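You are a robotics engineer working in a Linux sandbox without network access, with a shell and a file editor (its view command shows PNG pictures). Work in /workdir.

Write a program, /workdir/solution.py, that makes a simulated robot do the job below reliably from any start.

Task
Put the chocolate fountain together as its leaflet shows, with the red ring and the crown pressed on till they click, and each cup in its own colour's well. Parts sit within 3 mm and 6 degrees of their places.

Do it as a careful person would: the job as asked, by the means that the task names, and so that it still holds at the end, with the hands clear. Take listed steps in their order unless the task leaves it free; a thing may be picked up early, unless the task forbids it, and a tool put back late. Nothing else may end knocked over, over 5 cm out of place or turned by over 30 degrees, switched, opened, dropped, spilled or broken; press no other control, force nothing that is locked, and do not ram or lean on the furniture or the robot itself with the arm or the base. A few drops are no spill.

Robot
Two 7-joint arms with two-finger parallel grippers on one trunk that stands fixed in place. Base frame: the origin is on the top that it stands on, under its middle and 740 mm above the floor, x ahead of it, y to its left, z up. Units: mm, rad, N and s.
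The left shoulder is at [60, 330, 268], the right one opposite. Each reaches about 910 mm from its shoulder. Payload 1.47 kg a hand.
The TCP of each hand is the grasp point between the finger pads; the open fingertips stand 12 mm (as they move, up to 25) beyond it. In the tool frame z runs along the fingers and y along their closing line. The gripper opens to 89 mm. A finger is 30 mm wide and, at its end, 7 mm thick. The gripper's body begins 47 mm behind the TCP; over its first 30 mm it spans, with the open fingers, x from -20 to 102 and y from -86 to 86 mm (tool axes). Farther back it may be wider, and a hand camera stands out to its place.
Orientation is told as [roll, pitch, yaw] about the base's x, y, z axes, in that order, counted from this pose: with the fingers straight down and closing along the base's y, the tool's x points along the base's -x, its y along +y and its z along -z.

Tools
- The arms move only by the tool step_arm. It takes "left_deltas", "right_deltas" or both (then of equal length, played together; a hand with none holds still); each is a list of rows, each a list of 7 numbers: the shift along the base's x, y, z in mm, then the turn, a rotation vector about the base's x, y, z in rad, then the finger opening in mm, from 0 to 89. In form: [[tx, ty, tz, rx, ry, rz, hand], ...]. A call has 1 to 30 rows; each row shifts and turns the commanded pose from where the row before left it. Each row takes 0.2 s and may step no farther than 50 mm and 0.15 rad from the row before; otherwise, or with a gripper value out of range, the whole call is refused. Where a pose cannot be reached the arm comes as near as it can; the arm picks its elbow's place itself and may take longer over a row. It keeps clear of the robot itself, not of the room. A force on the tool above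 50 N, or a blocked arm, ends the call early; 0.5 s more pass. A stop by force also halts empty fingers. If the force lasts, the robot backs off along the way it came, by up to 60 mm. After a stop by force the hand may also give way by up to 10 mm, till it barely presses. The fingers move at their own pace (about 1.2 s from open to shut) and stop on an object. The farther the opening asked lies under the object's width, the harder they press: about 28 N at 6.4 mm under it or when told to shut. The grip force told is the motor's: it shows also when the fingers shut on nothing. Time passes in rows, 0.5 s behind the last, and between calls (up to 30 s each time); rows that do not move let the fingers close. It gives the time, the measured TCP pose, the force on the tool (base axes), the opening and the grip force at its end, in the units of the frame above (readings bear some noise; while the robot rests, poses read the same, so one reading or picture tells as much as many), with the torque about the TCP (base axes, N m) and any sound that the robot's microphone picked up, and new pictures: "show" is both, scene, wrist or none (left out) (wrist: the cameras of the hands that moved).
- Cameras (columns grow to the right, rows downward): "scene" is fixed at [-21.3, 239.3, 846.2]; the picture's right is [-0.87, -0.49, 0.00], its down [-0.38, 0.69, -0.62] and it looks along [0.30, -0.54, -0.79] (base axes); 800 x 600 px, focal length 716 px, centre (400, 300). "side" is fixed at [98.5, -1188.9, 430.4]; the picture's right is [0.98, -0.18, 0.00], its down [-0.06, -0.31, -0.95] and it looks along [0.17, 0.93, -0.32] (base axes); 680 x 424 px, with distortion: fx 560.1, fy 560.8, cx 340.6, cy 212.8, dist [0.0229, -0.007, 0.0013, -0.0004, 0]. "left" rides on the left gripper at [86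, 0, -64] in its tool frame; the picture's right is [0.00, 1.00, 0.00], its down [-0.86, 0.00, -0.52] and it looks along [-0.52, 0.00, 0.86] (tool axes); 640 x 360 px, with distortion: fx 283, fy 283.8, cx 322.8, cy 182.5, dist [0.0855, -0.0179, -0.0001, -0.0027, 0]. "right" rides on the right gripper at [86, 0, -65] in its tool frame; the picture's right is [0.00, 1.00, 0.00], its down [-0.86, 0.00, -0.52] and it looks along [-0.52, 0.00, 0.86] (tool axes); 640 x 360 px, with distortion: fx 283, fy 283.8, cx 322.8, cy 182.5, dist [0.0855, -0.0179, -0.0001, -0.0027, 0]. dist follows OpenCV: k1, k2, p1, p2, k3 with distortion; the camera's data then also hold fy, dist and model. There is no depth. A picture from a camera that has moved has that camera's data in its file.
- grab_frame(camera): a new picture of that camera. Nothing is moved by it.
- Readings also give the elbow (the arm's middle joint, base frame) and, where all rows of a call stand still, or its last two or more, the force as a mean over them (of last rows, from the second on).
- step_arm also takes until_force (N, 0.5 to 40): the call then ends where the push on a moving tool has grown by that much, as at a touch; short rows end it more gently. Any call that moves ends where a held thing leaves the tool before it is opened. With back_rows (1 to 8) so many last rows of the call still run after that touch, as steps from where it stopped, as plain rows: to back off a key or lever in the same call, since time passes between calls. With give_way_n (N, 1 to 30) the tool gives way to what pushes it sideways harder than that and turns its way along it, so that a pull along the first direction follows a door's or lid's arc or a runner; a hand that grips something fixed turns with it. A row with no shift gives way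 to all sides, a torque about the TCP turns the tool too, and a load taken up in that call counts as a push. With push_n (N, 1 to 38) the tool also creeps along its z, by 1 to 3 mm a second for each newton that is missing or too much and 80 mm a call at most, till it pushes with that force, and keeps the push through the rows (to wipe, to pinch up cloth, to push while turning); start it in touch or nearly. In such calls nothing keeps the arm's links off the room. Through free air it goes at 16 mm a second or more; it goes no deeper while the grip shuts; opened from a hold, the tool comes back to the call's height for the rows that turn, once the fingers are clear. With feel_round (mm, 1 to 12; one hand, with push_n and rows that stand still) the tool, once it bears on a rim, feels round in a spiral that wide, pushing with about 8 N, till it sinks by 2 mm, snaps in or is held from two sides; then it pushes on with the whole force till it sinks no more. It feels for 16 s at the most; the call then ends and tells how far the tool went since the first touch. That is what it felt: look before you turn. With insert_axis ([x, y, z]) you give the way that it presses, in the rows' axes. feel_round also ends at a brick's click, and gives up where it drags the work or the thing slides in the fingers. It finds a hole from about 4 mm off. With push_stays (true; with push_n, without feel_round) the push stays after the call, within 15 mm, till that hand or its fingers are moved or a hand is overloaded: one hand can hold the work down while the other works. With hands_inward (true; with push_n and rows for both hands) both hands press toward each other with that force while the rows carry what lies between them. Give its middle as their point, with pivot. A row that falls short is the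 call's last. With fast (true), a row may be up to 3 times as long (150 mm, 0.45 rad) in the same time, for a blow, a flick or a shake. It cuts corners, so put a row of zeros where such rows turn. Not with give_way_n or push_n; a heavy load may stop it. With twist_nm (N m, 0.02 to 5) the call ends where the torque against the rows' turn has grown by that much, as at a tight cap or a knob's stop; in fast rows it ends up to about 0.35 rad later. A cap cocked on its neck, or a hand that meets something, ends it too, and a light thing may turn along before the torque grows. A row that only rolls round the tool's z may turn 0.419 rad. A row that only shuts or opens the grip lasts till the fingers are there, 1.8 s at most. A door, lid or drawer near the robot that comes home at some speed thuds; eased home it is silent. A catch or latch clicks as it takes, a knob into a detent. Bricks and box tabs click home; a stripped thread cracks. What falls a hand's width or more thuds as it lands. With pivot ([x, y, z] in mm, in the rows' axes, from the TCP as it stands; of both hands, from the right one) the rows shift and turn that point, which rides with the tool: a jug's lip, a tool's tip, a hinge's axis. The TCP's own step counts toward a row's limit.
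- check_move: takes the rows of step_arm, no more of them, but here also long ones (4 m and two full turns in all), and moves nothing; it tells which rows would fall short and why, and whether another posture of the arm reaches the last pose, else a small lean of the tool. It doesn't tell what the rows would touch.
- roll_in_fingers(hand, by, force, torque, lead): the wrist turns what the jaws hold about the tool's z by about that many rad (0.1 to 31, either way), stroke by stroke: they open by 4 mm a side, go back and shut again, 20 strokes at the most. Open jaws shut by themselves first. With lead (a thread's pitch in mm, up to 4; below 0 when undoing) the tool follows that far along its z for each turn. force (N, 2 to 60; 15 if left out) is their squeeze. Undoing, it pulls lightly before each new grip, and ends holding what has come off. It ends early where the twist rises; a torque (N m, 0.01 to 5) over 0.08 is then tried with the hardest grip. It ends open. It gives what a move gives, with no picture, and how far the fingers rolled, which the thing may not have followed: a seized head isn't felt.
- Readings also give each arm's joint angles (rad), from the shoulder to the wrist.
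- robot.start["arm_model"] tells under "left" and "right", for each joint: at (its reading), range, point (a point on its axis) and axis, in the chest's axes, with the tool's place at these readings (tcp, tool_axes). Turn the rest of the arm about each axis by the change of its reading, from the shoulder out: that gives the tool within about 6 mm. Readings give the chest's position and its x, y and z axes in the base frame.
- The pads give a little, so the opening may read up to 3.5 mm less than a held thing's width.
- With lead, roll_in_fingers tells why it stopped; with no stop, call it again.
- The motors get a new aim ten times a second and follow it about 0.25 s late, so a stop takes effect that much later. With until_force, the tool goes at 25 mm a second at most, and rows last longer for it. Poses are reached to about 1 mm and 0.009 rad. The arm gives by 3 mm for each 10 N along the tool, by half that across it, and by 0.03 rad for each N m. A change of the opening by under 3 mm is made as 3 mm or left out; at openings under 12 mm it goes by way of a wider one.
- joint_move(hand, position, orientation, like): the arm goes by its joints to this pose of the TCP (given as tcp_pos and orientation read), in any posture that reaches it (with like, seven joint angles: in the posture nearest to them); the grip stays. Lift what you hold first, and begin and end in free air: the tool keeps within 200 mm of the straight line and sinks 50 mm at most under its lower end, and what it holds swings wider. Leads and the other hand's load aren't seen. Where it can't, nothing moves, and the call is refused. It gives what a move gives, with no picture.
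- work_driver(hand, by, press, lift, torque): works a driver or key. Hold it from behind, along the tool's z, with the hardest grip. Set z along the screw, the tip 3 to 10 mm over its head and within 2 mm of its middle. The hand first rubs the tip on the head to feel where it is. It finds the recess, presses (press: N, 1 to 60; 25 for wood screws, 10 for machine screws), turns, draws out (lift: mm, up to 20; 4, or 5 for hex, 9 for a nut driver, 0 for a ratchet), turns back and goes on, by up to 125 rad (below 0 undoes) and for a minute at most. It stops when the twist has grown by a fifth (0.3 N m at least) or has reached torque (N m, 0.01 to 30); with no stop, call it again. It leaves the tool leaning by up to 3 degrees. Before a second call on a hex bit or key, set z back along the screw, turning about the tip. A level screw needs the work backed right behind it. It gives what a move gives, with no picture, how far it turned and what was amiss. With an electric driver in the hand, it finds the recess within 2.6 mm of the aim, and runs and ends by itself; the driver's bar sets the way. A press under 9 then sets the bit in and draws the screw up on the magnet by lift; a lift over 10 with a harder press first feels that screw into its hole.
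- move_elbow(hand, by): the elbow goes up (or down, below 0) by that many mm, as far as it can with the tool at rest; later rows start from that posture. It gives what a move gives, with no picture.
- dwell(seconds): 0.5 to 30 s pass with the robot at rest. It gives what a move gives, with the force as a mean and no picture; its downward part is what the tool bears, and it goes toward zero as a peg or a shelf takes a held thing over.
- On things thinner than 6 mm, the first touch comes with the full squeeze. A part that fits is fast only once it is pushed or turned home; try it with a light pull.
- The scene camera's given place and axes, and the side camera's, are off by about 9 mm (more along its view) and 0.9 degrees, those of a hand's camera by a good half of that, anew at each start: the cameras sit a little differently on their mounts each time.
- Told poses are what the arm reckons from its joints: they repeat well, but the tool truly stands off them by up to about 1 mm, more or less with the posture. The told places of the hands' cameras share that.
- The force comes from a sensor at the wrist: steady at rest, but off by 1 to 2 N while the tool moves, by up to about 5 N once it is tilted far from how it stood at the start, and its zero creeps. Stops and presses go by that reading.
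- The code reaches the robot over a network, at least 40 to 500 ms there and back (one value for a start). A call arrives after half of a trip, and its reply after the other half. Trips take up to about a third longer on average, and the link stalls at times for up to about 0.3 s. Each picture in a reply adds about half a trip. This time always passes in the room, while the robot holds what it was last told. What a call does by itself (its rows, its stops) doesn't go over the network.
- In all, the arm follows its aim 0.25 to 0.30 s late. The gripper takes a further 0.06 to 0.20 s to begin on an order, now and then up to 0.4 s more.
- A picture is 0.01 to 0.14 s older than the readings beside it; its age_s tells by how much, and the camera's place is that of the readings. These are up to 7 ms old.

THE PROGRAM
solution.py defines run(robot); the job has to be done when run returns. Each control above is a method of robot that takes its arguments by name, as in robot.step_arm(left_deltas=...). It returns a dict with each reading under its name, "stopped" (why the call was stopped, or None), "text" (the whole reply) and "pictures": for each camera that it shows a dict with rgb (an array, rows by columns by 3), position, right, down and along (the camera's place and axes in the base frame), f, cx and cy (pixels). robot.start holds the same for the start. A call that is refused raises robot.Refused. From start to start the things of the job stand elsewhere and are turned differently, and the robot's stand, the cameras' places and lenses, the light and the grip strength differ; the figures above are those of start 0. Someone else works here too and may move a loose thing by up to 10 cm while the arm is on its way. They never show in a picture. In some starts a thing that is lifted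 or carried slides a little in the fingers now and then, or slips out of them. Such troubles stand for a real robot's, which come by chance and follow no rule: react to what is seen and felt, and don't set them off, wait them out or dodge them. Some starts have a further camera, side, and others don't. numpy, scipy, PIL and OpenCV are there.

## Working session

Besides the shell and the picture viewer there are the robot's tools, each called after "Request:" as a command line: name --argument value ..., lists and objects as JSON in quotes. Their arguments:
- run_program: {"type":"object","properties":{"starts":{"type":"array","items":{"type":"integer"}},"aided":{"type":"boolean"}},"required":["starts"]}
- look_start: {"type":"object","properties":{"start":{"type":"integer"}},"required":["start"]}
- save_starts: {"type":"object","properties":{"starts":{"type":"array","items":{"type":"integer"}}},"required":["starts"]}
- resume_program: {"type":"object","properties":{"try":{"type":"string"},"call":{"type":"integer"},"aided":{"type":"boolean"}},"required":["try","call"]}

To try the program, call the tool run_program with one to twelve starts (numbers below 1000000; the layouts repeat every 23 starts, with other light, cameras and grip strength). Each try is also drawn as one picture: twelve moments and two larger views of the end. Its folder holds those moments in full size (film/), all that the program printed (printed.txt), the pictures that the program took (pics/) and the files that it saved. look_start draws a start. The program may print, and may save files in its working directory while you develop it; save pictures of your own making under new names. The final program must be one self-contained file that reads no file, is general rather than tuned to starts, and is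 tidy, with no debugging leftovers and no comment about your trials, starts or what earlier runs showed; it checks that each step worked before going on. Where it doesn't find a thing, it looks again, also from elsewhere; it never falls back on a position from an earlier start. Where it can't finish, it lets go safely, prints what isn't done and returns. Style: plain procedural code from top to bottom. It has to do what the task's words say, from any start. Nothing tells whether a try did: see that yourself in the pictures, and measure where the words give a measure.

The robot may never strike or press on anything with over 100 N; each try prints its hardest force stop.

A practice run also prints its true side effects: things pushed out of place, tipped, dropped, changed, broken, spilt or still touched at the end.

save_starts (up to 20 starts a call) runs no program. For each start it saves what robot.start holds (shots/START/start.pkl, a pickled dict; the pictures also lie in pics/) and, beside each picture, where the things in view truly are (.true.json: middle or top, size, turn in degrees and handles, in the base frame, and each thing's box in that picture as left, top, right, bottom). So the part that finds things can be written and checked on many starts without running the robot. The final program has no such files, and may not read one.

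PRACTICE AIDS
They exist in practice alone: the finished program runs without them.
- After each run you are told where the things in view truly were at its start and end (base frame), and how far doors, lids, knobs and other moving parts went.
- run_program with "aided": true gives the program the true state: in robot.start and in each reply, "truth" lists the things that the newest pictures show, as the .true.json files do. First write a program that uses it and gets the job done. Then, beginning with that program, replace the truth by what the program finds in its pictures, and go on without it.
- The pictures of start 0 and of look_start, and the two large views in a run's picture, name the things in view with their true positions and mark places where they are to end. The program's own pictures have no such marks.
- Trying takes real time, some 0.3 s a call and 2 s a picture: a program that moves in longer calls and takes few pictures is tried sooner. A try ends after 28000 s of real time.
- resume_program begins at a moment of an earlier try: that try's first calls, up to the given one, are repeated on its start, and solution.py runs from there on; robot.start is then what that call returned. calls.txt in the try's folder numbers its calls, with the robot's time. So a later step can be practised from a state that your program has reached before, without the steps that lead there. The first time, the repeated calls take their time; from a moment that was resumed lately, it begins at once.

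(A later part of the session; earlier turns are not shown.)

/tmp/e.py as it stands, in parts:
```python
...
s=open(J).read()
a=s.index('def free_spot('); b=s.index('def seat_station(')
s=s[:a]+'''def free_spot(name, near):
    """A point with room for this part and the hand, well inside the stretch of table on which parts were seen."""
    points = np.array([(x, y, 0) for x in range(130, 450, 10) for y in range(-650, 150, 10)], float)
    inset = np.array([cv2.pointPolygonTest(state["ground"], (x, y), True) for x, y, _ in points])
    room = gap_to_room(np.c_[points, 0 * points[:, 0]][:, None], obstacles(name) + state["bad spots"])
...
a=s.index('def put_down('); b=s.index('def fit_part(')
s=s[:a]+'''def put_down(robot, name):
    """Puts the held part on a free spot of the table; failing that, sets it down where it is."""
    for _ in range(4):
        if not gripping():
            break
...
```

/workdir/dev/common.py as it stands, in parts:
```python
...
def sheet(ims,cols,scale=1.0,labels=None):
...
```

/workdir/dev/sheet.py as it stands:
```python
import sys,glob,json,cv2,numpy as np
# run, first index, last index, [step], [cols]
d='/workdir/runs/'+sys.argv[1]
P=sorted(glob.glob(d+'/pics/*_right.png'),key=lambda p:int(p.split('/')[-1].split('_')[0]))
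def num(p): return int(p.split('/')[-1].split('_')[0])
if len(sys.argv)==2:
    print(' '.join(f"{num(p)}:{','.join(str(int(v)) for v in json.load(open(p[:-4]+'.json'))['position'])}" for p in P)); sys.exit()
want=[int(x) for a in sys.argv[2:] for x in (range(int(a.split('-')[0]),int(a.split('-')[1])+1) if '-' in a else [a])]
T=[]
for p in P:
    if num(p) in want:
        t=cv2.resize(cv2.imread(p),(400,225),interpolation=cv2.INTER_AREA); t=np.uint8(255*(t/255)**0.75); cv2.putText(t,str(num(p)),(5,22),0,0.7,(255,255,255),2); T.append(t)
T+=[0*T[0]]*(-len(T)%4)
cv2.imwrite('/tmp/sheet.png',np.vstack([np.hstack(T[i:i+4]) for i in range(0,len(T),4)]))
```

Request:
run_program --starts '[188,189,190,191,192,193,194,195,196,197,198,199]'

```text
start 188: the program ran to its end; ended at 1338 s after 755 calls; force stops 0; side effects: none; picture: runs/039_start188/film.png
truly, at the start (base frame, mm): fountain base middle [248.0, -320.0, 44.0], turned -90.0 degrees; fountain bowl middle [170.0, -91.0, 14.0], turned -68.0 degrees; fountain auger middle [345.0, -581.0, 61.0], turned -97.0 degrees; fountain tower middle [411.0, -573.0, 68.0], turned -79.0 degrees; large fountain tier middle [69.0, -467.0, 14.0], turned -116.0 degrees; medium fountain tier middle [346.0, -112.0, 14.0], turned -14.0 degrees; small fountain tier middle [400.0, -276.0, 14.0], turned 109.0 degrees; topping cup middle [250.0, -604.0, 17.0], turned 28.0 degrees; topping cup middle [393.0, -392.0, 17.0], turned -44.0 degrees; topping cup middle [199.0, -456.0, 17.0], turned -2.0 degrees; sealing ring middle [364.0, -16.0, 5.0], turned 119.0 degrees; fountain crown middle [448.0, -80.0, 12.0], turned 54.0 degrees; salad oil bottle middle [720.0, -20.0, 259.0], turned 170.0 degrees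; lid middle [720.0, -20.0, 354.0], turned 170.0 degrees; bee guard middle [412.0, 70.0, 7.0], turned -90.0 degrees; feeder flower middle [356.0, 62.0, 5.0], turned -39.0 degrees
truly, at the end (base frame, mm): fountain base middle [284.0, -313.0, 44.0], turned -113.0 degrees; fountain bowl middle [309.0, -324.0, 64.0], turned -111.0 degrees; fountain auger middle [309.0, -324.0, 137.0], turned -55.0 degrees; fountain tower middle [309.0, -324.0, 122.0], turned -59.0 degrees; large fountain tier middle [309.0, -324.0, 108.0], turned -22.0 degrees; medium fountain tier middle [309.0, -324.0, 138.0], turned -46.0 degrees; small fountain tier middle [309.0, -323.0, 166.0], turned 138.0 degrees; topping cup middle [266.0, -240.0, 27.0], turned 70.0 degrees; topping cup middle [222.0, -287.0, 27.0], turned 116.0 degrees; topping cup middle [219.0, -351.0, 27.0], turned 9.0 degrees; sealing ring middle [309.0, -324.0, 71.0], turned 73.0 degrees; fountain crown middle [309.0, -324.0, 194.0], turned 45.0 degrees; ant moat middle [350.0, 405.0, 11.0], turned -90.0 degrees; fountain leaflet middle [582.0, -411.0, 133.0], turned -88.0 degrees; feeder basin middle [245.0, 300.0, 12.0], turned -90.0 degrees; feeder leaflet middle [584.0, 410.0, 133.0], turned -90.0 degrees
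truly, parts that move: spinner crank turns from 0 (shut) to 360 (open) degrees: 0 at the start, 0 to 0 on the way, 0 at the end
The auger was not taken; trying again
The medium tier was not taken; trying again
All parts are seen in their places

start 189: the program ran to its end; ended at 1297 s after 655 calls; force stops 0; side effects: none; picture: runs/039_start189/film.png
truly, at the start (base frame, mm): fountain base middle [270.0, -272.0, 44.0], turned -85.0 degrees; fountain bowl middle [243.0, -89.0, 14.0], turned -88.0 degrees; fountain auger middle [336.0, -558.0, 61.0], turned -70.0 degrees; fountain tower middle [350.0, -439.0, 68.0], turned -4.0 degrees; large fountain tier middle [221.0, -505.0, 14.0], turned -133.0 degrees; medium fountain tier middle [538.0, -54.0, 14.0], turned 110.0 degrees; small fountain tier middle [469.0, -181.0, 14.0], turned 158.0 degrees; topping cup middle [447.0, -553.0, 17.0], turned 16.0 degrees; topping cup middle [406.0, -368.0, 17.0], turned 176.0 degrees; topping cup middle [376.0, -105.0, 17.0], turned -6.0 degrees; sealing ring middle [404.0, 41.0, 5.0], turned 30.0 degrees; fountain crown middle [446.0, -304.0, 12.0], turned 0.0 degrees; bee guard middle [462.0, 120.0, 7.0], turned -90.0 degrees; feeder flower middle [406.0, 112.0, 5.0], turned -39.0 degrees; spinner crank middle [764.0, -150.0, 288.0], turned to 0.0 degrees (shut 0.0, open 360.0); salad oil bottle middle [770.0, 30.0, 259.0], turned 170.0 degrees
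truly, at the end (base frame, mm): fountain base middle [270.0, -272.0, 44.0], turned -85.0 degrees; fountain bowl middle [297.0, -269.0, 64.0], turned -77.0 degrees; fountain auger middle [297.0, -269.0, 137.0], turned -25.0 degrees; fountain tower middle [297.0, -269.0, 122.0], turned 66.0 degrees; large fountain tier middle [298.0, -268.0, 108.0], turned -83.0 degrees; medium fountain tier middle [297.0, -269.0, 138.0], turned 79.0 degrees; small fountain tier middle [297.0, -269.0, 166.0], turned 138.0 degrees; topping cup middle [220.0, -216.0, 27.0], turned 30.0 degrees; topping cup middle [203.0, -277.0, 27.0], turned -45.0 degrees; topping cup middle [230.0, -336.0, 27.0], turned -56.0 degrees; sealing ring middle [297.0, -269.0, 71.0], turned 62.0 degrees; fountain crown middle [297.0, -269.0, 194.0], turned -15.0 degrees; feeder basin middle [295.0, 350.0, 12.0], turned -90.0 degrees; ant moat middle [400.0, 455.0, 11.0], turned -90.0 degrees; feeder flower middle [405.0, 294.0, 5.0], turned -90.0 degrees; bee guard middle [462.0, 285.0, 7.0], turned -90.0 degrees
truly, parts that move: spinner crank turns from 0 (shut) to 360 (open) degrees: 0 at the start, 0 to 0 on the way, 0 at the end
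The pink cup left the fingers
All parts are seen in their places

start 190: the program ran to its end; ended at 945 s after 561 calls; force stops 0; side effects: none; picture: runs/039_start190/film.png
truly, at the start (base frame, mm): fountain base middle [314.0, -271.0, 44.0], turned -93.0 degrees; fountain bowl middle [167.0, -5.0, 14.0], turned -16.0 degrees; fountain auger middle [364.0, -569.0, 61.0], turned -93.0 degrees; fountain tower middle [459.0, -522.0, 68.0], turned 6.0 degrees; large fountain tier middle [151.0, -495.0, 14.0], turned -135.0 degrees; medium fountain tier middle [410.0, -120.0, 14.0], turned -90.0 degrees; small fountain tier middle [480.0, -218.0, 14.0], turned -91.0 degrees; topping cup middle [468.0, -297.0, 17.0], turned -136.0 degrees; topping cup middle [304.0, -470.0, 17.0], turned 105.0 degrees; topping cup middle [400.0, -404.0, 17.0], turned 162.0 degrees; sealing ring middle [549.0, -92.0, 5.0], turned 27.0 degrees; fountain crown middle [303.0, -110.0, 12.0], turned 171.0 degrees; spinner crank middle [764.0, -150.0, 288.0], turned to 0.0 degrees (shut 0.0, open 360.0); bee guard middle [462.0, 120.0, 7.0], turned -90.0 degrees; feeder flower middle [406.0, 112.0, 5.0], turned -39.0 degrees; salad oil bottle middle [770.0, 30.0, 259.0], turned 170.0 degrees
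truly, at the end (base frame, mm): fountain base middle [314.0, -271.0, 44.0], turned -93.0 degrees; fountain bowl middle [341.0, -273.0, 64.0], turned -26.0 degrees; fountain auger middle [342.0, -273.0, 137.0], turned -33.0 degrees; fountain tower middle [341.0, -273.0, 122.0], turned 16.0 degrees; large fountain tier middle [341.0, -272.0, 108.0], turned -96.0 degrees; medium fountain tier middle [340.0, -273.0, 138.0], turned -99.0 degrees; small fountain tier middle [340.0, -273.0, 166.0], turned -121.0 degrees; topping cup middle [273.0, -209.0, 27.0], turned -96.0 degrees; topping cup middle [248.0, -268.0, 27.0], turned -145.0 degrees; topping cup middle [266.0, -329.0, 27.0], turned 172.0 degrees; sealing ring middle [341.0, -273.0, 71.0], turned 30.0 degrees; fountain crown middle [341.0, -273.0, 194.0], turned 133.0 degrees; feeder basin middle [295.0, 350.0, 12.0], turned -90.0 degrees; ant moat middle [400.0, 455.0, 11.0], turned -90.0 degrees; fountain leaflet middle [634.0, -380.0, 133.0], turned -90.0 degrees; feeder flower middle [405.0, 294.0, 5.0], turned -90.0 degrees
truly, parts that move: spinner crank turns from 0 (shut) to 360 (open) degrees: 0 at the start, 0 to 0 on the way, 0 at the end; spinner basket turns from 0 (shut) to 360 (open) degrees: 0 at the start, 0 to 0 on the way, 0 at the end
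All parts are seen in their places

start 191: the program ran to its end; ended at 1852 s after 1056 calls; force stops 0; side effects: none; picture: runs/039_start191/film.png
truly, at the start (base frame, mm): fountain base middle [211.0, -314.0, 44.0], turned -178.0 degrees; fountain bowl middle [195.0, -26.0, 14.0], turned 52.0 degrees; fountain auger middle [386.0, -522.0, 61.0], turned -76.0 degrees; fountain tower middle [372.0, -445.0, 68.0], turned 35.0 degrees; large fountain tier middle [260.0, -488.0, 14.0], turned -88.0 degrees; medium fountain tier middle [362.0, -103.0, 14.0], turned -88.0 degrees; small fountain tier middle [356.0, -266.0, 14.0], turned 12.0 degrees; topping cup middle [464.0, -396.0, 17.0], turned 83.0 degrees; topping cup middle [488.0, -578.0, 17.0], turned -25.0 degrees; topping cup middle [449.0, -498.0, 17.0], turned 168.0 degrees; sealing ring middle [566.0, -101.0, 5.0], turned -151.0 degrees; fountain crown middle [471.0, -314.0, 12.0], turned -89.0 degrees; feeder flower middle [406.0, 112.0, 5.0], turned -39.0 degrees; bee guard middle [462.0, 120.0, 7.0], turned -90.0 degrees; fountain leaflet middle [634.0, -380.0, 133.0], turned -90.0 degrees; feeder flower middle [405.0, 172.0, 5.0], turned -56.0 degrees
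truly, at the end (base frame, mm): fountain base middle [208.0, -295.0, 44.0], turned 171.0 degrees; fountain bowl middle [204.0, -321.0, 64.0], turned -165.0 degrees; fountain auger middle [204.0, -321.0, 137.0], turned -10.0 degrees; fountain tower middle [205.0, -322.0, 122.0], turned 84.0 degrees; large fountain tier middle [205.0, -322.0, 108.0], turned -72.0 degrees; medium fountain tier middle [204.0, -321.0, 138.0], turned -77.0 degrees; small fountain tier middle [204.0, -322.0, 166.0], turned 52.0 degrees; topping cup middle [274.0, -259.0, 27.0], turned 146.0 degrees; topping cup middle [218.0, -229.0, 27.0], turned 125.0 degrees; topping cup middle [155.0, -241.0, 27.0], turned -63.0 degrees; sealing ring middle [204.0, -321.0, 71.0], turned 123.0 degrees; fountain crown middle [205.0, -322.0, 194.0], turned -134.0 degrees; feeder basin middle [295.0, 350.0, 12.0], turned -90.0 degrees; ant moat middle [400.0, 455.0, 11.0], turned -90.0 degrees; feeder flower middle [405.0, 294.0, 5.0], turned -90.0 degrees; bee guard middle [462.0, 285.0, 7.0], turned -90.0 degrees
truly, parts that move: spinner crank turns from 0 (shut) to 360 (open) degrees: 0 at the start, 0 to 0 on the way, 0 at the end
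The bowl did not go in; putting it down
The bowl did not go in; putting it down
The yellow cup left the fingers
The yellow cup left the fingers
All parts are seen in their places

start 192: the program ran to its end; ended at 940 s after 605 calls; force stops 0; side effects: none; picture: runs/039_start192/film.png
truly, at the start (base frame, mm): fountain base middle [235.0, -316.0, 44.0], turned -92.0 degrees; fountain bowl middle [191.0, -45.0, 14.0], turned -177.0 degrees; fountain auger middle [395.0, -586.0, 61.0], turned -97.0 degrees; fountain tower middle [317.0, -531.0, 68.0], turned -5.0 degrees; large fountain tier middle [64.0, -532.0, 14.0], turned -169.0 degrees; medium fountain tier middle [366.0, -158.0, 14.0], turned -73.0 degrees; small fountain tier middle [416.0, -273.0, 14.0], turned -92.0 degrees; topping cup middle [201.0, -528.0, 17.0], turned -35.0 degrees; topping cup middle [420.0, -509.0, 17.0], turned 52.0 degrees; topping cup middle [318.0, -458.0, 17.0], turned -84.0 degrees; sealing ring middle [231.0, -170.0, 5.0], turned -175.0 degrees; fountain crown middle [373.0, -360.0, 12.0], turned -99.0 degrees; lid middle [720.0, -20.0, 354.0], turned 170.0 degrees; fountain leaflet middle [584.0, -430.0, 133.0], turned -90.0 degrees; spinner crank middle [714.0, -200.0, 288.0], turned to 0.0 degrees (shut 0.0, open 360.0); salad oil bottle middle [720.0, -20.0, 259.0], turned 170.0 degrees
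truly, at the end (base frame, mm): fountain base middle [262.0, -295.0, 44.0], turned -68.0 degrees; fountain bowl middle [287.0, -285.0, 64.0], turned 144.0 degrees; fountain auger middle [286.0, -285.0, 137.0], turned -8.0 degrees; fountain tower middle [287.0, -284.0, 122.0], turned 35.0 degrees; large fountain tier middle [286.0, -285.0, 108.0], turned -77.0 degrees; medium fountain tier middle [287.0, -285.0, 138.0], turned -93.0 degrees; small fountain tier middle [287.0, -285.0, 166.0], turned -102.0 degrees; topping cup middle [198.0, -257.0, 27.0], turned 166.0 degrees; topping cup middle [199.0, -321.0, 27.0], turned 121.0 degrees; topping cup middle [243.0, -369.0, 27.0], turned -44.0 degrees; sealing ring middle [287.0, -285.0, 71.0], turned 149.0 degrees; fountain crown middle [287.0, -284.0, 194.0], turned -72.0 degrees; ant moat middle [350.0, 405.0, 11.0], turned -90.0 degrees; feeder basin middle [245.0, 300.0, 12.0], turned -90.0 degrees; feeder leaflet middle [584.0, 410.0, 133.0], turned -90.0 degrees; fountain leaflet middle [584.0, -430.0, 133.0], turned -90.0 degrees
truly, parts that move: spinner crank turns from 0 (shut) to 360 (open) degrees: 0 at the start, 0 to 0 on the way, 0 at the end
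All parts are seen in their places

start 193: the program ran to its end; ended at 1088 s after 673 calls; force stops 0; side effects: none; picture: runs/039_start193/film.png
truly, at the start (base frame, mm): fountain base middle [317.0, -288.0, 44.0], turned -90.0 degrees; fountain bowl middle [271.0, -99.0, 14.0], turned -86.0 degrees; fountain auger middle [295.0, -427.0, 61.0], turned -122.0 degrees; fountain tower middle [396.0, -478.0, 68.0], turned 4.0 degrees; large fountain tier middle [178.0, -510.0, 14.0], turned -163.0 degrees; medium fountain tier middle [472.0, -119.0, 14.0], turned -89.0 degrees; small fountain tier middle [468.0, -238.0, 14.0], turned -92.0 degrees; topping cup middle [394.0, -552.0, 17.0], turned 13.0 degrees; topping cup middle [471.0, -464.0, 17.0], turned 143.0 degrees; topping cup middle [165.0, -260.0, 17.0], turned -139.0 degrees; sealing ring middle [473.0, -1.0, 5.0], turned 31.0 degrees; fountain crown middle [477.0, -362.0, 12.0], turned -93.0 degrees; fountain leaflet middle [628.0, -374.0, 133.0], turned -90.0 degrees; feeder flower middle [406.0, 112.0, 5.0], turned -39.0 degrees; bee guard middle [462.0, 120.0, 7.0], turned -90.0 degrees; perch ring middle [280.0, 180.0, 12.0], turned -90.0 degrees
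truly, at the end (base frame, mm): fountain base middle [317.0, -288.0, 44.0], turned -90.0 degrees; fountain bowl middle [345.0, -288.0, 64.0], turned -116.0 degrees; fountain auger middle [345.0, -288.0, 137.0], turned -96.0 degrees; fountain tower middle [345.0, -288.0, 122.0], turned 23.0 degrees; large fountain tier middle [345.0, -289.0, 108.0], turned -135.0 degrees; medium fountain tier middle [345.0, -288.0, 138.0], turned -120.0 degrees; small fountain tier middle [345.0, -288.0, 166.0], turned -82.0 degrees; topping cup middle [273.0, -227.0, 27.0], turned 66.0 degrees; topping cup middle [251.0, -288.0, 27.0], turned -167.0 degrees; topping cup middle [273.0, -349.0, 27.0], turned 71.0 degrees; sealing ring middle [344.0, -288.0, 71.0], turned -9.0 degrees; fountain crown middle [345.0, -288.0, 194.0], turned -73.0 degrees; feeder basin middle [295.0, 350.0, 12.0], turned -90.0 degrees; ant moat middle [400.0, 455.0, 11.0], turned -90.0 degrees; fountain leaflet middle [628.0, -374.0, 133.0], turned -90.0 degrees; feeder flower middle [405.0, 294.0, 5.0], turned -90.0 degrees
truly, parts that move: spinner crank turns from 0 (shut) to 360 (open) degrees: 0 at the start, 0 to 0 on the way, 0 at the end
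The large tier left the fingers
All parts are seen in their places

start 194: the program ran to its end; ended at 1052 s after 692 calls; force stops 0; side effects: none; picture: runs/039_start194/film.png
truly, at the start (base frame, mm): fountain base middle [223.0, -287.0, 44.0], turned -87.0 degrees; fountain bowl middle [235.0, -91.0, 14.0], turned 87.0 degrees; fountain auger middle [310.0, -528.0, 61.0], turned -82.0 degrees; fountain tower middle [391.0, -549.0, 68.0], turned -168.0 degrees; large fountain tier middle [189.0, -558.0, 14.0], turned 134.0 degrees; medium fountain tier middle [364.0, -115.0, 14.0], turned -89.0 degrees; small fountain tier middle [409.0, -253.0, 14.0], turned 90.0 degrees; topping cup middle [82.0, -422.0, 17.0], turned 8.0 degrees; topping cup middle [412.0, -472.0, 17.0], turned 63.0 degrees; topping cup middle [265.0, -414.0, 17.0], turned -85.0 degrees; sealing ring middle [511.0, -124.0, 5.0], turned -115.0 degrees; fountain crown middle [400.0, -372.0, 12.0], turned -158.0 degrees; lid middle [720.0, -20.0, 354.0], turned 170.0 degrees; salad oil bottle middle [720.0, -20.0, 259.0], turned 170.0 degrees; spinner crank middle [714.0, -200.0, 288.0], turned to 0.0 degrees (shut 0.0, open 360.0); bee guard middle [412.0, 70.0, 7.0], turned -90.0 degrees
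truly, at the end (base frame, mm): fountain base middle [267.0, -288.0, 44.0], turned -101.0 degrees; fountain bowl middle [294.0, -293.0, 64.0], turned 96.0 degrees; fountain auger middle [293.0, -293.0, 137.0], turned -41.0 degrees; fountain tower middle [294.0, -293.0, 122.0], turned -148.0 degrees; large fountain tier middle [294.0, -293.0, 108.0], turned -165.0 degrees; medium fountain tier middle [294.0, -293.0, 138.0], turned -99.0 degrees; small fountain tier middle [294.0, -293.0, 166.0], turned 59.0 degrees; topping cup middle [233.0, -220.0, 27.0], turned -169.0 degrees; topping cup middle [201.0, -276.0, 27.0], turned 101.0 degrees; topping cup middle [212.0, -339.0, 27.0], turned -68.0 degrees; sealing ring middle [293.0, -293.0, 71.0], turned -122.0 degrees; fountain crown middle [294.0, -293.0, 194.0], turned -160.0 degrees; ant moat middle [350.0, 405.0, 11.0], turned -90.0 degrees; feeder basin middle [245.0, 300.0, 12.0], turned -90.0 degrees; fountain leaflet middle [584.0, -430.0, 133.0], turned -90.0 degrees; feeder leaflet middle [584.0, 410.0, 133.0], turned -90.0 degrees
truly, parts that move: spinner crank turns from 0 (shut) to 360 (open) degrees: 0 at the start, 0 to 0 on the way, 0 at the end
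The large tier was not taken; trying again
All parts are seen in their places

start 195: the program ran to its end; ended at 906 s after 565 calls; force stops 0; side effects: none; picture: runs/039_start195/film.png
truly, at the start (base frame, mm): fountain base middle [245.0, -400.0, 44.0], turned -85.0 degrees; fountain bowl middle [98.0, -183.0, 14.0], turned 75.0 degrees; fountain auger middle [339.0, -669.0, 61.0], turned -67.0 degrees; fountain tower middle [114.0, -641.0, 68.0], turned -180.0 degrees; large fountain tier middle [7.0, -520.0, 14.0], turned -89.0 degrees; medium fountain tier middle [266.0, -223.0, 14.0], turned -99.0 degrees; small fountain tier middle [452.0, -161.0, 14.0], turned 62.0 degrees; topping cup middle [387.0, -411.0, 17.0], turned 66.0 degrees; topping cup middle [364.0, -597.0, 17.0], turned -10.0 degrees; topping cup middle [387.0, -506.0, 17.0], turned 91.0 degrees; sealing ring middle [276.0, -98.0, 5.0], turned 135.0 degrees; fountain crown middle [257.0, -575.0, 12.0], turned -28.0 degrees; lid middle [670.0, -70.0, 354.0], turned 170.0 degrees; salad oil bottle middle [670.0, -70.0, 259.0], turned 170.0 degrees; bee guard middle [362.0, 20.0, 7.0], turned -90.0 degrees; spinner crank middle [664.0, -250.0, 288.0], turned to 0.0 degrees (shut 0.0, open 360.0)
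truly, at the end (base frame, mm): fountain base middle [244.0, -437.0, 44.0], turned -96.0 degrees; fountain bowl middle [271.0, -440.0, 64.0], turned -45.0 degrees; fountain auger middle [271.0, -440.0, 137.0], turned -36.0 degrees; fountain tower middle [270.0, -440.0, 122.0], turned -120.0 degrees; large fountain tier middle [270.0, -440.0, 108.0], turned -38.0 degrees; medium fountain tier middle [270.0, -439.0, 138.0], turned -126.0 degrees; small fountain tier middle [270.0, -440.0, 166.0], turned 11.0 degrees; topping cup middle [205.0, -372.0, 27.0], turned 57.0 degrees; topping cup middle [177.0, -430.0, 27.0], turned 21.0 degrees; topping cup middle [192.0, -492.0, 27.0], turned 80.0 degrees; sealing ring middle [271.0, -440.0, 71.0], turned 100.0 degrees; fountain crown middle [270.0, -440.0, 194.0], turned 3.0 degrees; fountain leaflet middle [534.0, -480.0, 133.0], turned -90.0 degrees; ant moat middle [300.0, 355.0, 11.0], turned -90.0 degrees; feeder leaflet middle [534.0, 360.0, 133.0], turned -90.0 degrees; feeder basin middle [195.0, 250.0, 12.0], turned -90.0 degrees
truly, parts that move: spinner crank turns from 0 (shut) to 360 (open) degrees: 0 at the start, 0 to 0 on the way, 0 at the end
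All parts are seen in their places

start 196: the program ran to its end; ended at 988 s after 618 calls; force stops 0; side effects: none; picture: runs/039_start196/film.png
truly, at the start (base frame, mm): fountain base middle [240.0, -328.0, 44.0], turned -84.0 degrees; fountain bowl middle [174.0, -132.0, 14.0], turned 7.0 degrees; fountain auger middle [314.0, -622.0, 61.0], turned -76.0 degrees; fountain tower middle [411.0, -496.0, 68.0], turned 28.0 degrees; large fountain tier middle [164.0, -494.0, 14.0], turned -84.0 degrees; medium fountain tier middle [458.0, -125.0, 14.0], turned 161.0 degrees; small fountain tier middle [422.0, -264.0, 14.0], turned -79.0 degrees; topping cup middle [400.0, -580.0, 17.0], turned 92.0 degrees; topping cup middle [342.0, -179.0, 17.0], turned 131.0 degrees; topping cup middle [274.0, -486.0, 17.0], turned -133.0 degrees; sealing ring middle [326.0, -8.0, 5.0], turned -122.0 degrees; fountain crown middle [422.0, -407.0, 12.0], turned 169.0 degrees; salad oil bottle middle [720.0, -20.0, 259.0], turned 170.0 degrees; bee guard middle [412.0, 70.0, 7.0], turned -90.0 degrees; feeder flower middle [356.0, 62.0, 5.0], turned -39.0 degrees; bee guard middle [412.0, 125.0, 7.0], turned -90.0 degrees
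truly, at the end (base frame, mm): fountain base middle [279.0, -336.0, 44.0], turned -81.0 degrees; fountain bowl middle [306.0, -332.0, 64.0], turned -93.0 degrees; fountain auger middle [306.0, -332.0, 137.0], turned -22.0 degrees; fountain tower middle [306.0, -332.0, 122.0], turned 38.0 degrees; large fountain tier middle [305.0, -332.0, 108.0], turned -25.0 degrees; medium fountain tier middle [307.0, -331.0, 138.0], turned 111.0 degrees; small fountain tier middle [306.0, -332.0, 166.0], turned -89.0 degrees; topping cup middle [225.0, -283.0, 27.0], turned 136.0 degrees; topping cup middle [213.0, -345.0, 27.0], turned 52.0 degrees; topping cup middle [243.0, -402.0, 27.0], turned -103.0 degrees; sealing ring middle [306.0, -332.0, 71.0], turned -144.0 degrees; fountain crown middle [306.0, -332.0, 194.0], turned -172.0 degrees; fountain leaflet middle [584.0, -430.0, 133.0], turned -90.0 degrees; feeder leaflet middle [584.0, 410.0, 133.0], turned -90.0 degrees; feeder flower middle [355.0, 244.0, 5.0], turned -90.0 degrees; spinner crank middle [714.0, -200.0, 288.0], turned to 0.0 degrees (shut 0.0, open 360.0)
truly, parts that move: spinner crank turns from 0 (shut) to 360 (open) degrees: 0 at the start, 0 to 0 on the way, 0 at the end
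All parts are seen in their places

start 197: the program ran to its end; ended at 1016 s after 654 calls; force stops 0; side effects: none; picture: runs/039_start197/film.png
truly, at the start (base frame, mm): fountain base middle [226.0, -325.0, 44.0], turned -91.0 degrees; fountain bowl middle [209.0, -128.0, 14.0], turned -174.0 degrees; fountain auger middle [365.0, -616.0, 61.0], turned -114.0 degrees; fountain tower middle [335.0, -524.0, 68.0], turned 26.0 degrees; large fountain tier middle [142.0, -536.0, 14.0], turned 162.0 degrees; medium fountain tier middle [356.0, -133.0, 14.0], turned 15.0 degrees; small fountain tier middle [407.0, -334.0, 14.0], turned -125.0 degrees; topping cup middle [270.0, -618.0, 17.0], turned -78.0 degrees; topping cup middle [365.0, -434.0, 17.0], turned 7.0 degrees; topping cup middle [255.0, -535.0, 17.0], turned 21.0 degrees; sealing ring middle [349.0, -20.0, 5.0], turned -119.0 degrees; fountain crown middle [526.0, -149.0, 12.0], turned -104.0 degrees; salad oil bottle middle [720.0, -20.0, 259.0], turned 170.0 degrees; bee guard middle [412.0, 70.0, 7.0], turned -90.0 degrees; feeder flower middle [356.0, 62.0, 5.0], turned -39.0 degrees; spinner crank middle [714.0, -200.0, 288.0], turned to 0.0 degrees (shut 0.0, open 360.0)
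truly, at the end (base frame, mm): fountain base middle [265.0, -316.0, 44.0], turned -66.0 degrees; fountain bowl middle [290.0, -305.0, 64.0], turned 136.0 degrees; fountain auger middle [290.0, -305.0, 137.0], turned -66.0 degrees; fountain tower middle [291.0, -305.0, 122.0], turned 56.0 degrees; large fountain tier middle [291.0, -305.0, 108.0], turned -136.0 degrees; medium fountain tier middle [290.0, -306.0, 138.0], turned -14.0 degrees; small fountain tier middle [291.0, -305.0, 166.0], turned -105.0 degrees; topping cup middle [199.0, -280.0, 27.0], turned -26.0 degrees; topping cup middle [204.0, -344.0, 27.0], turned 42.0 degrees; topping cup middle [248.0, -391.0, 27.0], turned 86.0 degrees; sealing ring middle [290.0, -305.0, 71.0], turned -94.0 degrees; fountain crown middle [291.0, -305.0, 194.0], turned -128.0 degrees; ant moat middle [350.0, 405.0, 11.0], turned -90.0 degrees; fountain leaflet middle [577.0, -418.0, 133.0], turned -91.0 degrees; feeder basin middle [245.0, 300.0, 12.0], turned -90.0 degrees; feeder leaflet middle [584.0, 410.0, 133.0], turned -90.0 degrees
truly, parts that move: spinner crank turns from 0 (shut) to 360 (open) degrees: 0 at the start, 0 to 0 on the way, 0 at the end
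All parts are seen in their places

start 198: the program ran to its end; ended at 1814 s after 997 calls; force stops 0; side effects: none; picture: runs/039_start198/film.png
truly, at the start (base frame, mm): fountain base middle [303.0, -131.0, 44.0], turned -93.0 degrees; fountain bowl middle [184.0, 86.0, 14.0], turned -58.0 degrees; fountain auger middle [369.0, -445.0, 61.0], turned -93.0 degrees; fountain tower middle [458.0, -273.0, 68.0], turned 1.0 degrees; large fountain tier middle [260.0, -377.0, 14.0], turned 56.0 degrees; medium fountain tier middle [433.0, 49.0, 14.0], turned -8.0 degrees; small fountain tier middle [461.0, -86.0, 14.0], turned -117.0 degrees; topping cup middle [477.0, -405.0, 17.0], turned -16.0 degrees; topping cup middle [377.0, -313.0, 17.0], turned 132.0 degrees; topping cup middle [98.0, -143.0, 17.0], turned 53.0 degrees; sealing ring middle [517.0, 152.0, 5.0], turned -40.0 degrees; fountain crown middle [469.0, -187.0, 12.0], turned 92.0 degrees; spinner crank middle [764.0, -50.0, 288.0], turned to 0.0 degrees (shut 0.0, open 360.0); lid middle [770.0, 130.0, 354.0], turned 170.0 degrees; salad oil bottle middle [770.0, 130.0, 259.0], turned 170.0 degrees; bee guard middle [462.0, 220.0, 7.0], turned -90.0 degrees
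truly, at the end (base frame, mm): fountain base middle [306.0, -138.0, 44.0], turned -97.0 degrees; fountain bowl middle [333.0, -142.0, 64.0], turned -75.0 degrees; fountain auger middle [333.0, -142.0, 137.0], turned -37.0 degrees; fountain tower middle [333.0, -143.0, 122.0], turned 35.0 degrees; large fountain tier middle [333.0, -143.0, 108.0], turned 138.0 degrees; medium fountain tier middle [333.0, -143.0, 138.0], turned -26.0 degrees; small fountain tier middle [332.0, -142.0, 166.0], turned -146.0 degrees; topping cup middle [270.0, -73.0, 27.0], turned 15.0 degrees; topping cup middle [240.0, -130.0, 27.0], turned -158.0 degrees; topping cup middle [254.0, -193.0, 27.0], turned -18.0 degrees; sealing ring middle [333.0, -142.0, 71.0], turned -77.0 degrees; fountain crown middle [333.0, -143.0, 194.0], turned 80.0 degrees; feeder basin middle [295.0, 450.0, 12.0], turned -90.0 degrees; feeder flower middle [405.0, 394.0, 5.0], turned -90.0 degrees; perch ring middle [280.0, 280.0, 12.0], turned -90.0 degrees; feeder flower middle [405.0, 333.0, 5.0], turned -73.0 degrees
truly, parts that move: spinner crank turns from 0 (shut) to 360 (open) degrees: 0 at the start, 0 to 0 on the way, 0 at the end
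The tower did not go in; putting it down
The tower is not upright; turning it
The medium tier left the fingers
The medium tier left the fingers
The medium tier left the fingers
The medium tier left the fingers
The crown was not taken; trying again
All parts are seen in their places

start 199: the program ran to its end; ended at 989 s after 608 calls; force stops 0; side effects: none; picture: runs/039_start199/film.png
truly, at the start (base frame, mm): fountain base middle [241.0, -65.0, 44.0], turned 1.0 degrees; fountain bowl middle [188.0, 118.0, 14.0], turned -95.0 degrees; fountain auger middle [418.0, -247.0, 61.0], turned -93.0 degrees; fountain tower middle [444.0, -325.0, 68.0], turned -117.0 degrees; large fountain tier middle [210.0, -252.0, 14.0], turned -63.0 degrees; medium fountain tier middle [457.0, 116.0, 14.0], turned -114.0 degrees; small fountain tier middle [444.0, -21.0, 14.0], turned -87.0 degrees; topping cup middle [196.0, -358.0, 17.0], turned 89.0 degrees; topping cup middle [378.0, -108.0, 17.0], turned 162.0 degrees; topping cup middle [359.0, -242.0, 17.0], turned -148.0 degrees; sealing ring middle [317.0, 145.0, 5.0], turned -123.0 degrees; fountain crown middle [449.0, -169.0, 12.0], turned 4.0 degrees; spinner crank middle [764.0, 50.0, 288.0], turned to 0.0 degrees (shut 0.0, open 360.0); fountain leaflet middle [630.0, -171.0, 133.0], turned -92.0 degrees; lid middle [770.0, 230.0, 354.0], turned 170.0 degrees; salad oil bottle middle [770.0, 230.0, 259.0], turned 170.0 degrees
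truly, at the end (base frame, mm): fountain base middle [241.0, -65.0, 44.0], turned 1.0 degrees; fountain bowl middle [240.0, -37.0, 64.0], turned -146.0 degrees; fountain auger middle [241.0, -38.0, 137.0], turned -61.0 degrees; fountain tower middle [241.0, -37.0, 122.0], turned -56.0 degrees; large fountain tier middle [241.0, -37.0, 108.0], turned -21.0 degrees; medium fountain tier middle [241.0, -37.0, 138.0], turned -95.0 degrees; small fountain tier middle [240.0, -37.0, 166.0], turned -47.0 degrees; topping cup middle [182.0, -110.0, 27.0], turned 78.0 degrees; topping cup middle [242.0, -132.0, 27.0], turned -169.0 degrees; topping cup middle [303.0, -109.0, 27.0], turned -119.0 degrees; fountain crown middle [241.0, -37.0, 194.0], turned 29.0 degrees; perch ring middle [280.0, 380.0, 12.0], turned -90.0 degrees; feeder flower middle [405.0, 433.0, 5.0], turned -73.0 degrees; feeder basin middle [295.0, 550.0, 12.0], turned -90.0 degrees; feeder flower middle [405.0, 372.0, 5.0], turned -56.0 degrees; feeder flower middle [405.0, 494.0, 5.0], turned -90.0 degrees
truly, parts that move: spinner crank turns from 0 (shut) to 360 (open) degrees: 0 at the start, 0 to 0 on the way, 0 at the end
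All parts are seen in their places
```

```bash
cd /workdir
python3 dev/ends.py 039; diff solution.py dev/final_v11.py && echo same; grep -n "" runs/039_start193/calls.txt | awk '{print $1,$2,$4}' | sed -n 170,260p | tr '\n' ';' | cut -c1-2500; python3 dev/sheet.py 039_start193 | cut -c1-1800
```

```text
same
170:170 275.9 step_arm;171:171 276.8 step_arm;172:172 277.7 step_arm;173:173 283.5 step_arm;174:174 284.4 step_arm;175:175 285.5 step_arm;176:176 287.2 step_arm;177:177 289.3 step_arm;178:178 290.2 step_arm;179:179 292.8 step_arm;180:180 294.5 step_arm;181:181 296.0 step_arm;182:182 297.5 step_arm;183:183 299.0 step_arm;184:184 299.9 step_arm;185:185 300.8 step_arm;186:186 301.8 step_arm;187:187 302.7 step_arm;188:188 305.8 step_arm;189:189 306.7 step_arm;190:190 308.0 step_arm;191:191 310.5 step_arm;192:192 311.4 step_arm;193:193 312.7 step_arm;194:194 314.3 step_arm;195:195 315.2 step_arm;196:196 316.5 step_arm;197:197 319.0 step_arm;198:198 320.0 step_arm;199:199 320.9 step_arm;200:200 321.8 step_arm;201:201 322.9 step_arm;202:202 323.8 step_arm;203:203 324.7 step_arm;204:204 329.7 step_arm;205:205 335.7 step_arm;206:206 337.0 step_arm;207:207 338.8 step_arm;208:208 340.9 step_arm;209:209 341.8 step_arm;210:210 343.6 step_arm;211:211 346.0 joint_move;212:212 347.0 step_arm;213:213 347.9 step_arm;214:214 348.8 step_arm;215:215 349.7 step_arm;216:216 350.8 step_arm;217:217 355.5 step_arm;218:218 356.4 step_arm;219:219 357.6 step_arm;220:220 358.5 step_arm;221:221 360.2 step_arm;222:222 361.1 step_arm;223:223 362.0 step_arm;224:224 363.3 step_arm;225:225 364.2 step_arm;226:226 366.8 step_arm;227:227 368.4 step_arm;228:228 370.1 step_arm;229:229 372.1 step_arm;230:230 373.6 step_arm;231:231 374.5 step_arm;232:232 377.6 step_arm;233:233 378.5 step_arm;234:234 379.4 step_arm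;235:235 380.3 step_arm;236:236 381.7 step_arm;237:237 382.6 step_arm;238:238 383.5 step_arm;239:239 387.0 step_arm;240:240 390.5 step_arm;241:241 394.1 step_arm;242:242 397.6 step_arm;243:243 401.1 step_arm;244:244 404.4 step_arm;245:245 405.3 step_arm;246:246 406.3 step_arm;247:247 407.2 step_arm;248:248 408.3 step_arm;249:249 409.4 step_arm;250:250 411.3 step_arm;251:251 412.3 step_arm;252:252 414.2 step_arm;253:253 415.8 joint_move;254:254 417.4 joint_move;255:255 419.1 joint_move;256:256 420.6 joint_move;257:257 421.6 step_arm;258:258 422.7 step_arm;259:259 423.7 step_arm;260:260 424.8 step_arm;
0:274,-527,319 5:221,-619,399 8:380,-619,400 10:301,-540,400 13:300,-300,399 15:381,-460,400 19:220,100,399 22:301,180,399 24:380,100,400 27:300,-59,399 30:220,-458,399 37:380,-139,400 39:220,-219,400 47:303,-361,236 50:432,-286,236 52:303,-211,236 60:339,-42,194 63:339,-42,115 73:338,-43,94 84:430,-271,222 88:431,-272,193 100:430,-271,223 108:549,44,190 112:549,43,110 119:550,44,89 126:432,-301,216 130:433,-302,188 166:428,-303,231 174:428,-257,195 199:327,-506,261 205:327,-506,163 209:326,-506,145 219:376,-368,272 221:374,-367,244 243:413,-340,318 249:331,-532,276 253:331,-531,196 260:331,-532,176 266:303,-361,414 271:303,-361,387 288:303,-361,308 297:224,-584,203 302:223,-584,124 310:223,-584,103 319:198,-600,399 321:358,-599,400 323:279,-519,399 325:278,-279,400 328:359,-439,400 331:199,120,399 333:278,200,400 335:358,120,400 337:279,-38,400 340:198,-437,400 346:357,-119,400 348:198,-199,400 354:303,-361,348 356:431,-301,348 358:316,-205,347 368:191,-586,204 373:190,-586,124 376:191,-586,103 386:388,-361,341 388:388,-361,313 398:388,-361,299 407:393,-86,204 412:392,-87,124 419:393,-88,104 430:290,-220,343 434:289,-221,314 448:291,-221,307 457:512,-160,204 462:512,-161,125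 466:512,-161,105 473:375,-205,342 477:375,-205,315 489:375,-205,336 496:494,-274,194 499:494,-275,114 507:494,-275,93 516:346,-199,331 520:346,-200,304 547:345,-199,351 553:390,-211,325 585:474,-470,246 590:471,-472,165 598:472,-471,146 609:259,-292,246 613:258,-293,196 625:258,-293,237 634:158,-262,246 637:158,-263,167 642:158,-263,146 653:279,-340,246 657:277,-340,197 671:277,-340,235 679:393,-558,245 682:392,-559,166 688:392,-560,146 698:278,-234,246 702:278,-235,202 716:278,-235,240 723:303,-362,356 725:433,-287,356 727:317,-206,355
```

View /tmp/ends.png

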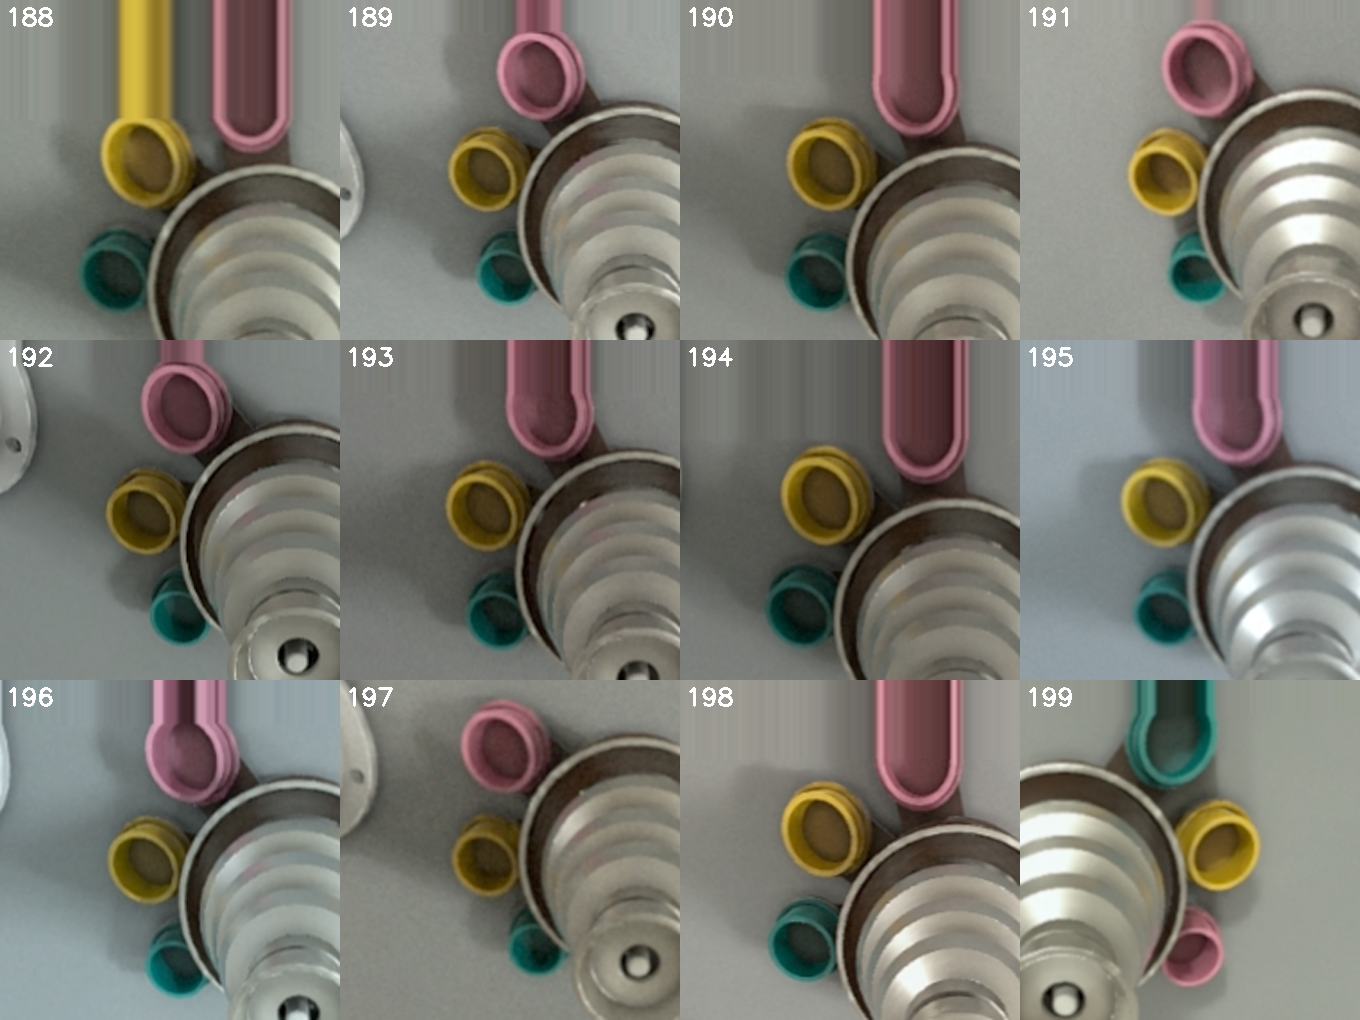

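```bash
cd /workdir && python3 dev/sheet.py 039_start191 | cut -c1-1100; echo; python3 dev/sheet.py 039_start198 | cut -c600-1900
```

```text
0:270,-503,357 5:221,-620,400 8:381,-621,400 10:301,-540,400 13:301,-300,399 15:382,-459,399 19:221,100,399 22:301,179,400 25:381,100,399 27:300,-59,400 31:221,-460,400 38:380,-139,400 40:221,-220,400 53:171,-415,237 57:298,-354,237 62:171,-265,237 67:171,-265,244 73:172,-265,164 82:170,-266,144 93:159,-397,236 96:284,-351,237 101:147,-256,237 115:155,49,196 119:154,48,115 125:155,48,94 137:255,-254,221 139:254,-256,193 180:146,-257,221 184:153,-264,202 220:105,-71,204 223:87,-69,130 235:224,-649,400 237:384,-650,400 240:304,-570,400 243:303,-330,399 245:383,-490,400 251:223,70,400 254:303,150,400 256:383,70,400 258:303,-89,400 261:223,-489,400 266:383,-169,400 269:223,-250,400 278:146,-387,236 281:277,-277,237 284:147,-255,237 289:236,-134,194 292:235,-134,114 301:237,-135,94 312:146,-253,221 316:145,-254,193 355:258,-253,221 358:254,-264,203 399:182,8,204 402:181,0,150 415:239,-595,400 417:399,-596,400 419:319,-516,399 422:318,-276,399 425:399,-436,399 428:240,124,400 431:319,204,400 433:399,123,400 435:319,-35,400 439:239,-435,400 443:399,-115,400 447:239,-197,400 454:163,-396,237

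252:243,-117,414 260:250,140,275 265:256,126,229 275:196,-600,399 278:357,-600,399 280:277,-520,400 282:276,-280,399 284:357,-440,400 287:197,119,399 289:277,199,400 291:356,120,399 294:277,-40,400 297:196,-440,400 302:356,-120,399 304:196,-200,399 308:265,-198,348 310:417,-143,348 312:302,-61,347 316:255,118,238 322:256,120,155 326:255,120,136 334:383,22,152 338:384,21,94 347:221,-650,400 349:382,-651,399 351:302,-570,400 353:301,-330,399 355:382,-491,400 359:222,68,400 361:301,149,400 363:381,69,400 365:302,-89,400 368:221,-490,400 373:381,-170,399 375:221,-251,399 379:275,-208,347 381:417,-142,347 383:301,-61,348 387:365,58,277 389:366,57,196 394:366,57,176 405:411,-172,414 409:412,-171,386 427:411,-170,310 436:287,-296,203 442:288,-297,124 445:287,-297,103 452:256,-99,341 456:257,-101,313 467:258,-100,298 476:486,115,204 480:487,114,123 487:486,114,104 494:238,-597,399 496:397,-597,400 498:317,-517,400 500:318,-277,399 502:397,-437,400 505:237,123,399 508:317,203,400 510:397,123,399 512:317,-36,399 516:237,-436,400 520:398,-116,400 524:237,-197,400 527:288,-218,347 529:416,-158,347 532:302,-62,347 537:338,54,204 539:338,54,124 545:338,54,104 552:189,-626,399 554:350,-626,400 556:269,-546,399 558:269,-306,399 561:350,-466,399 565:189,94,400 567:270,175,399 569:349,95,399 571:26
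```

```bash
cd /workdir && python3 dev/sheet.py 039_start191 101 125 137 139 180 184 220 223 284 301 312 316 355 358 399 402 && cp /tmp/sheet.png /tmp/a.png && python3 dev/sheet.py 039_start198 236-265 308 322 326 334 338 && python3 -c "
import cv2,numpy as np
cv2.imwrite('/tmp/s.png',np.vstack([cv2.imread('/tmp/a.png'),cv2.imread('/tmp/sheet.png')]))"
```

```text
(no output)
```

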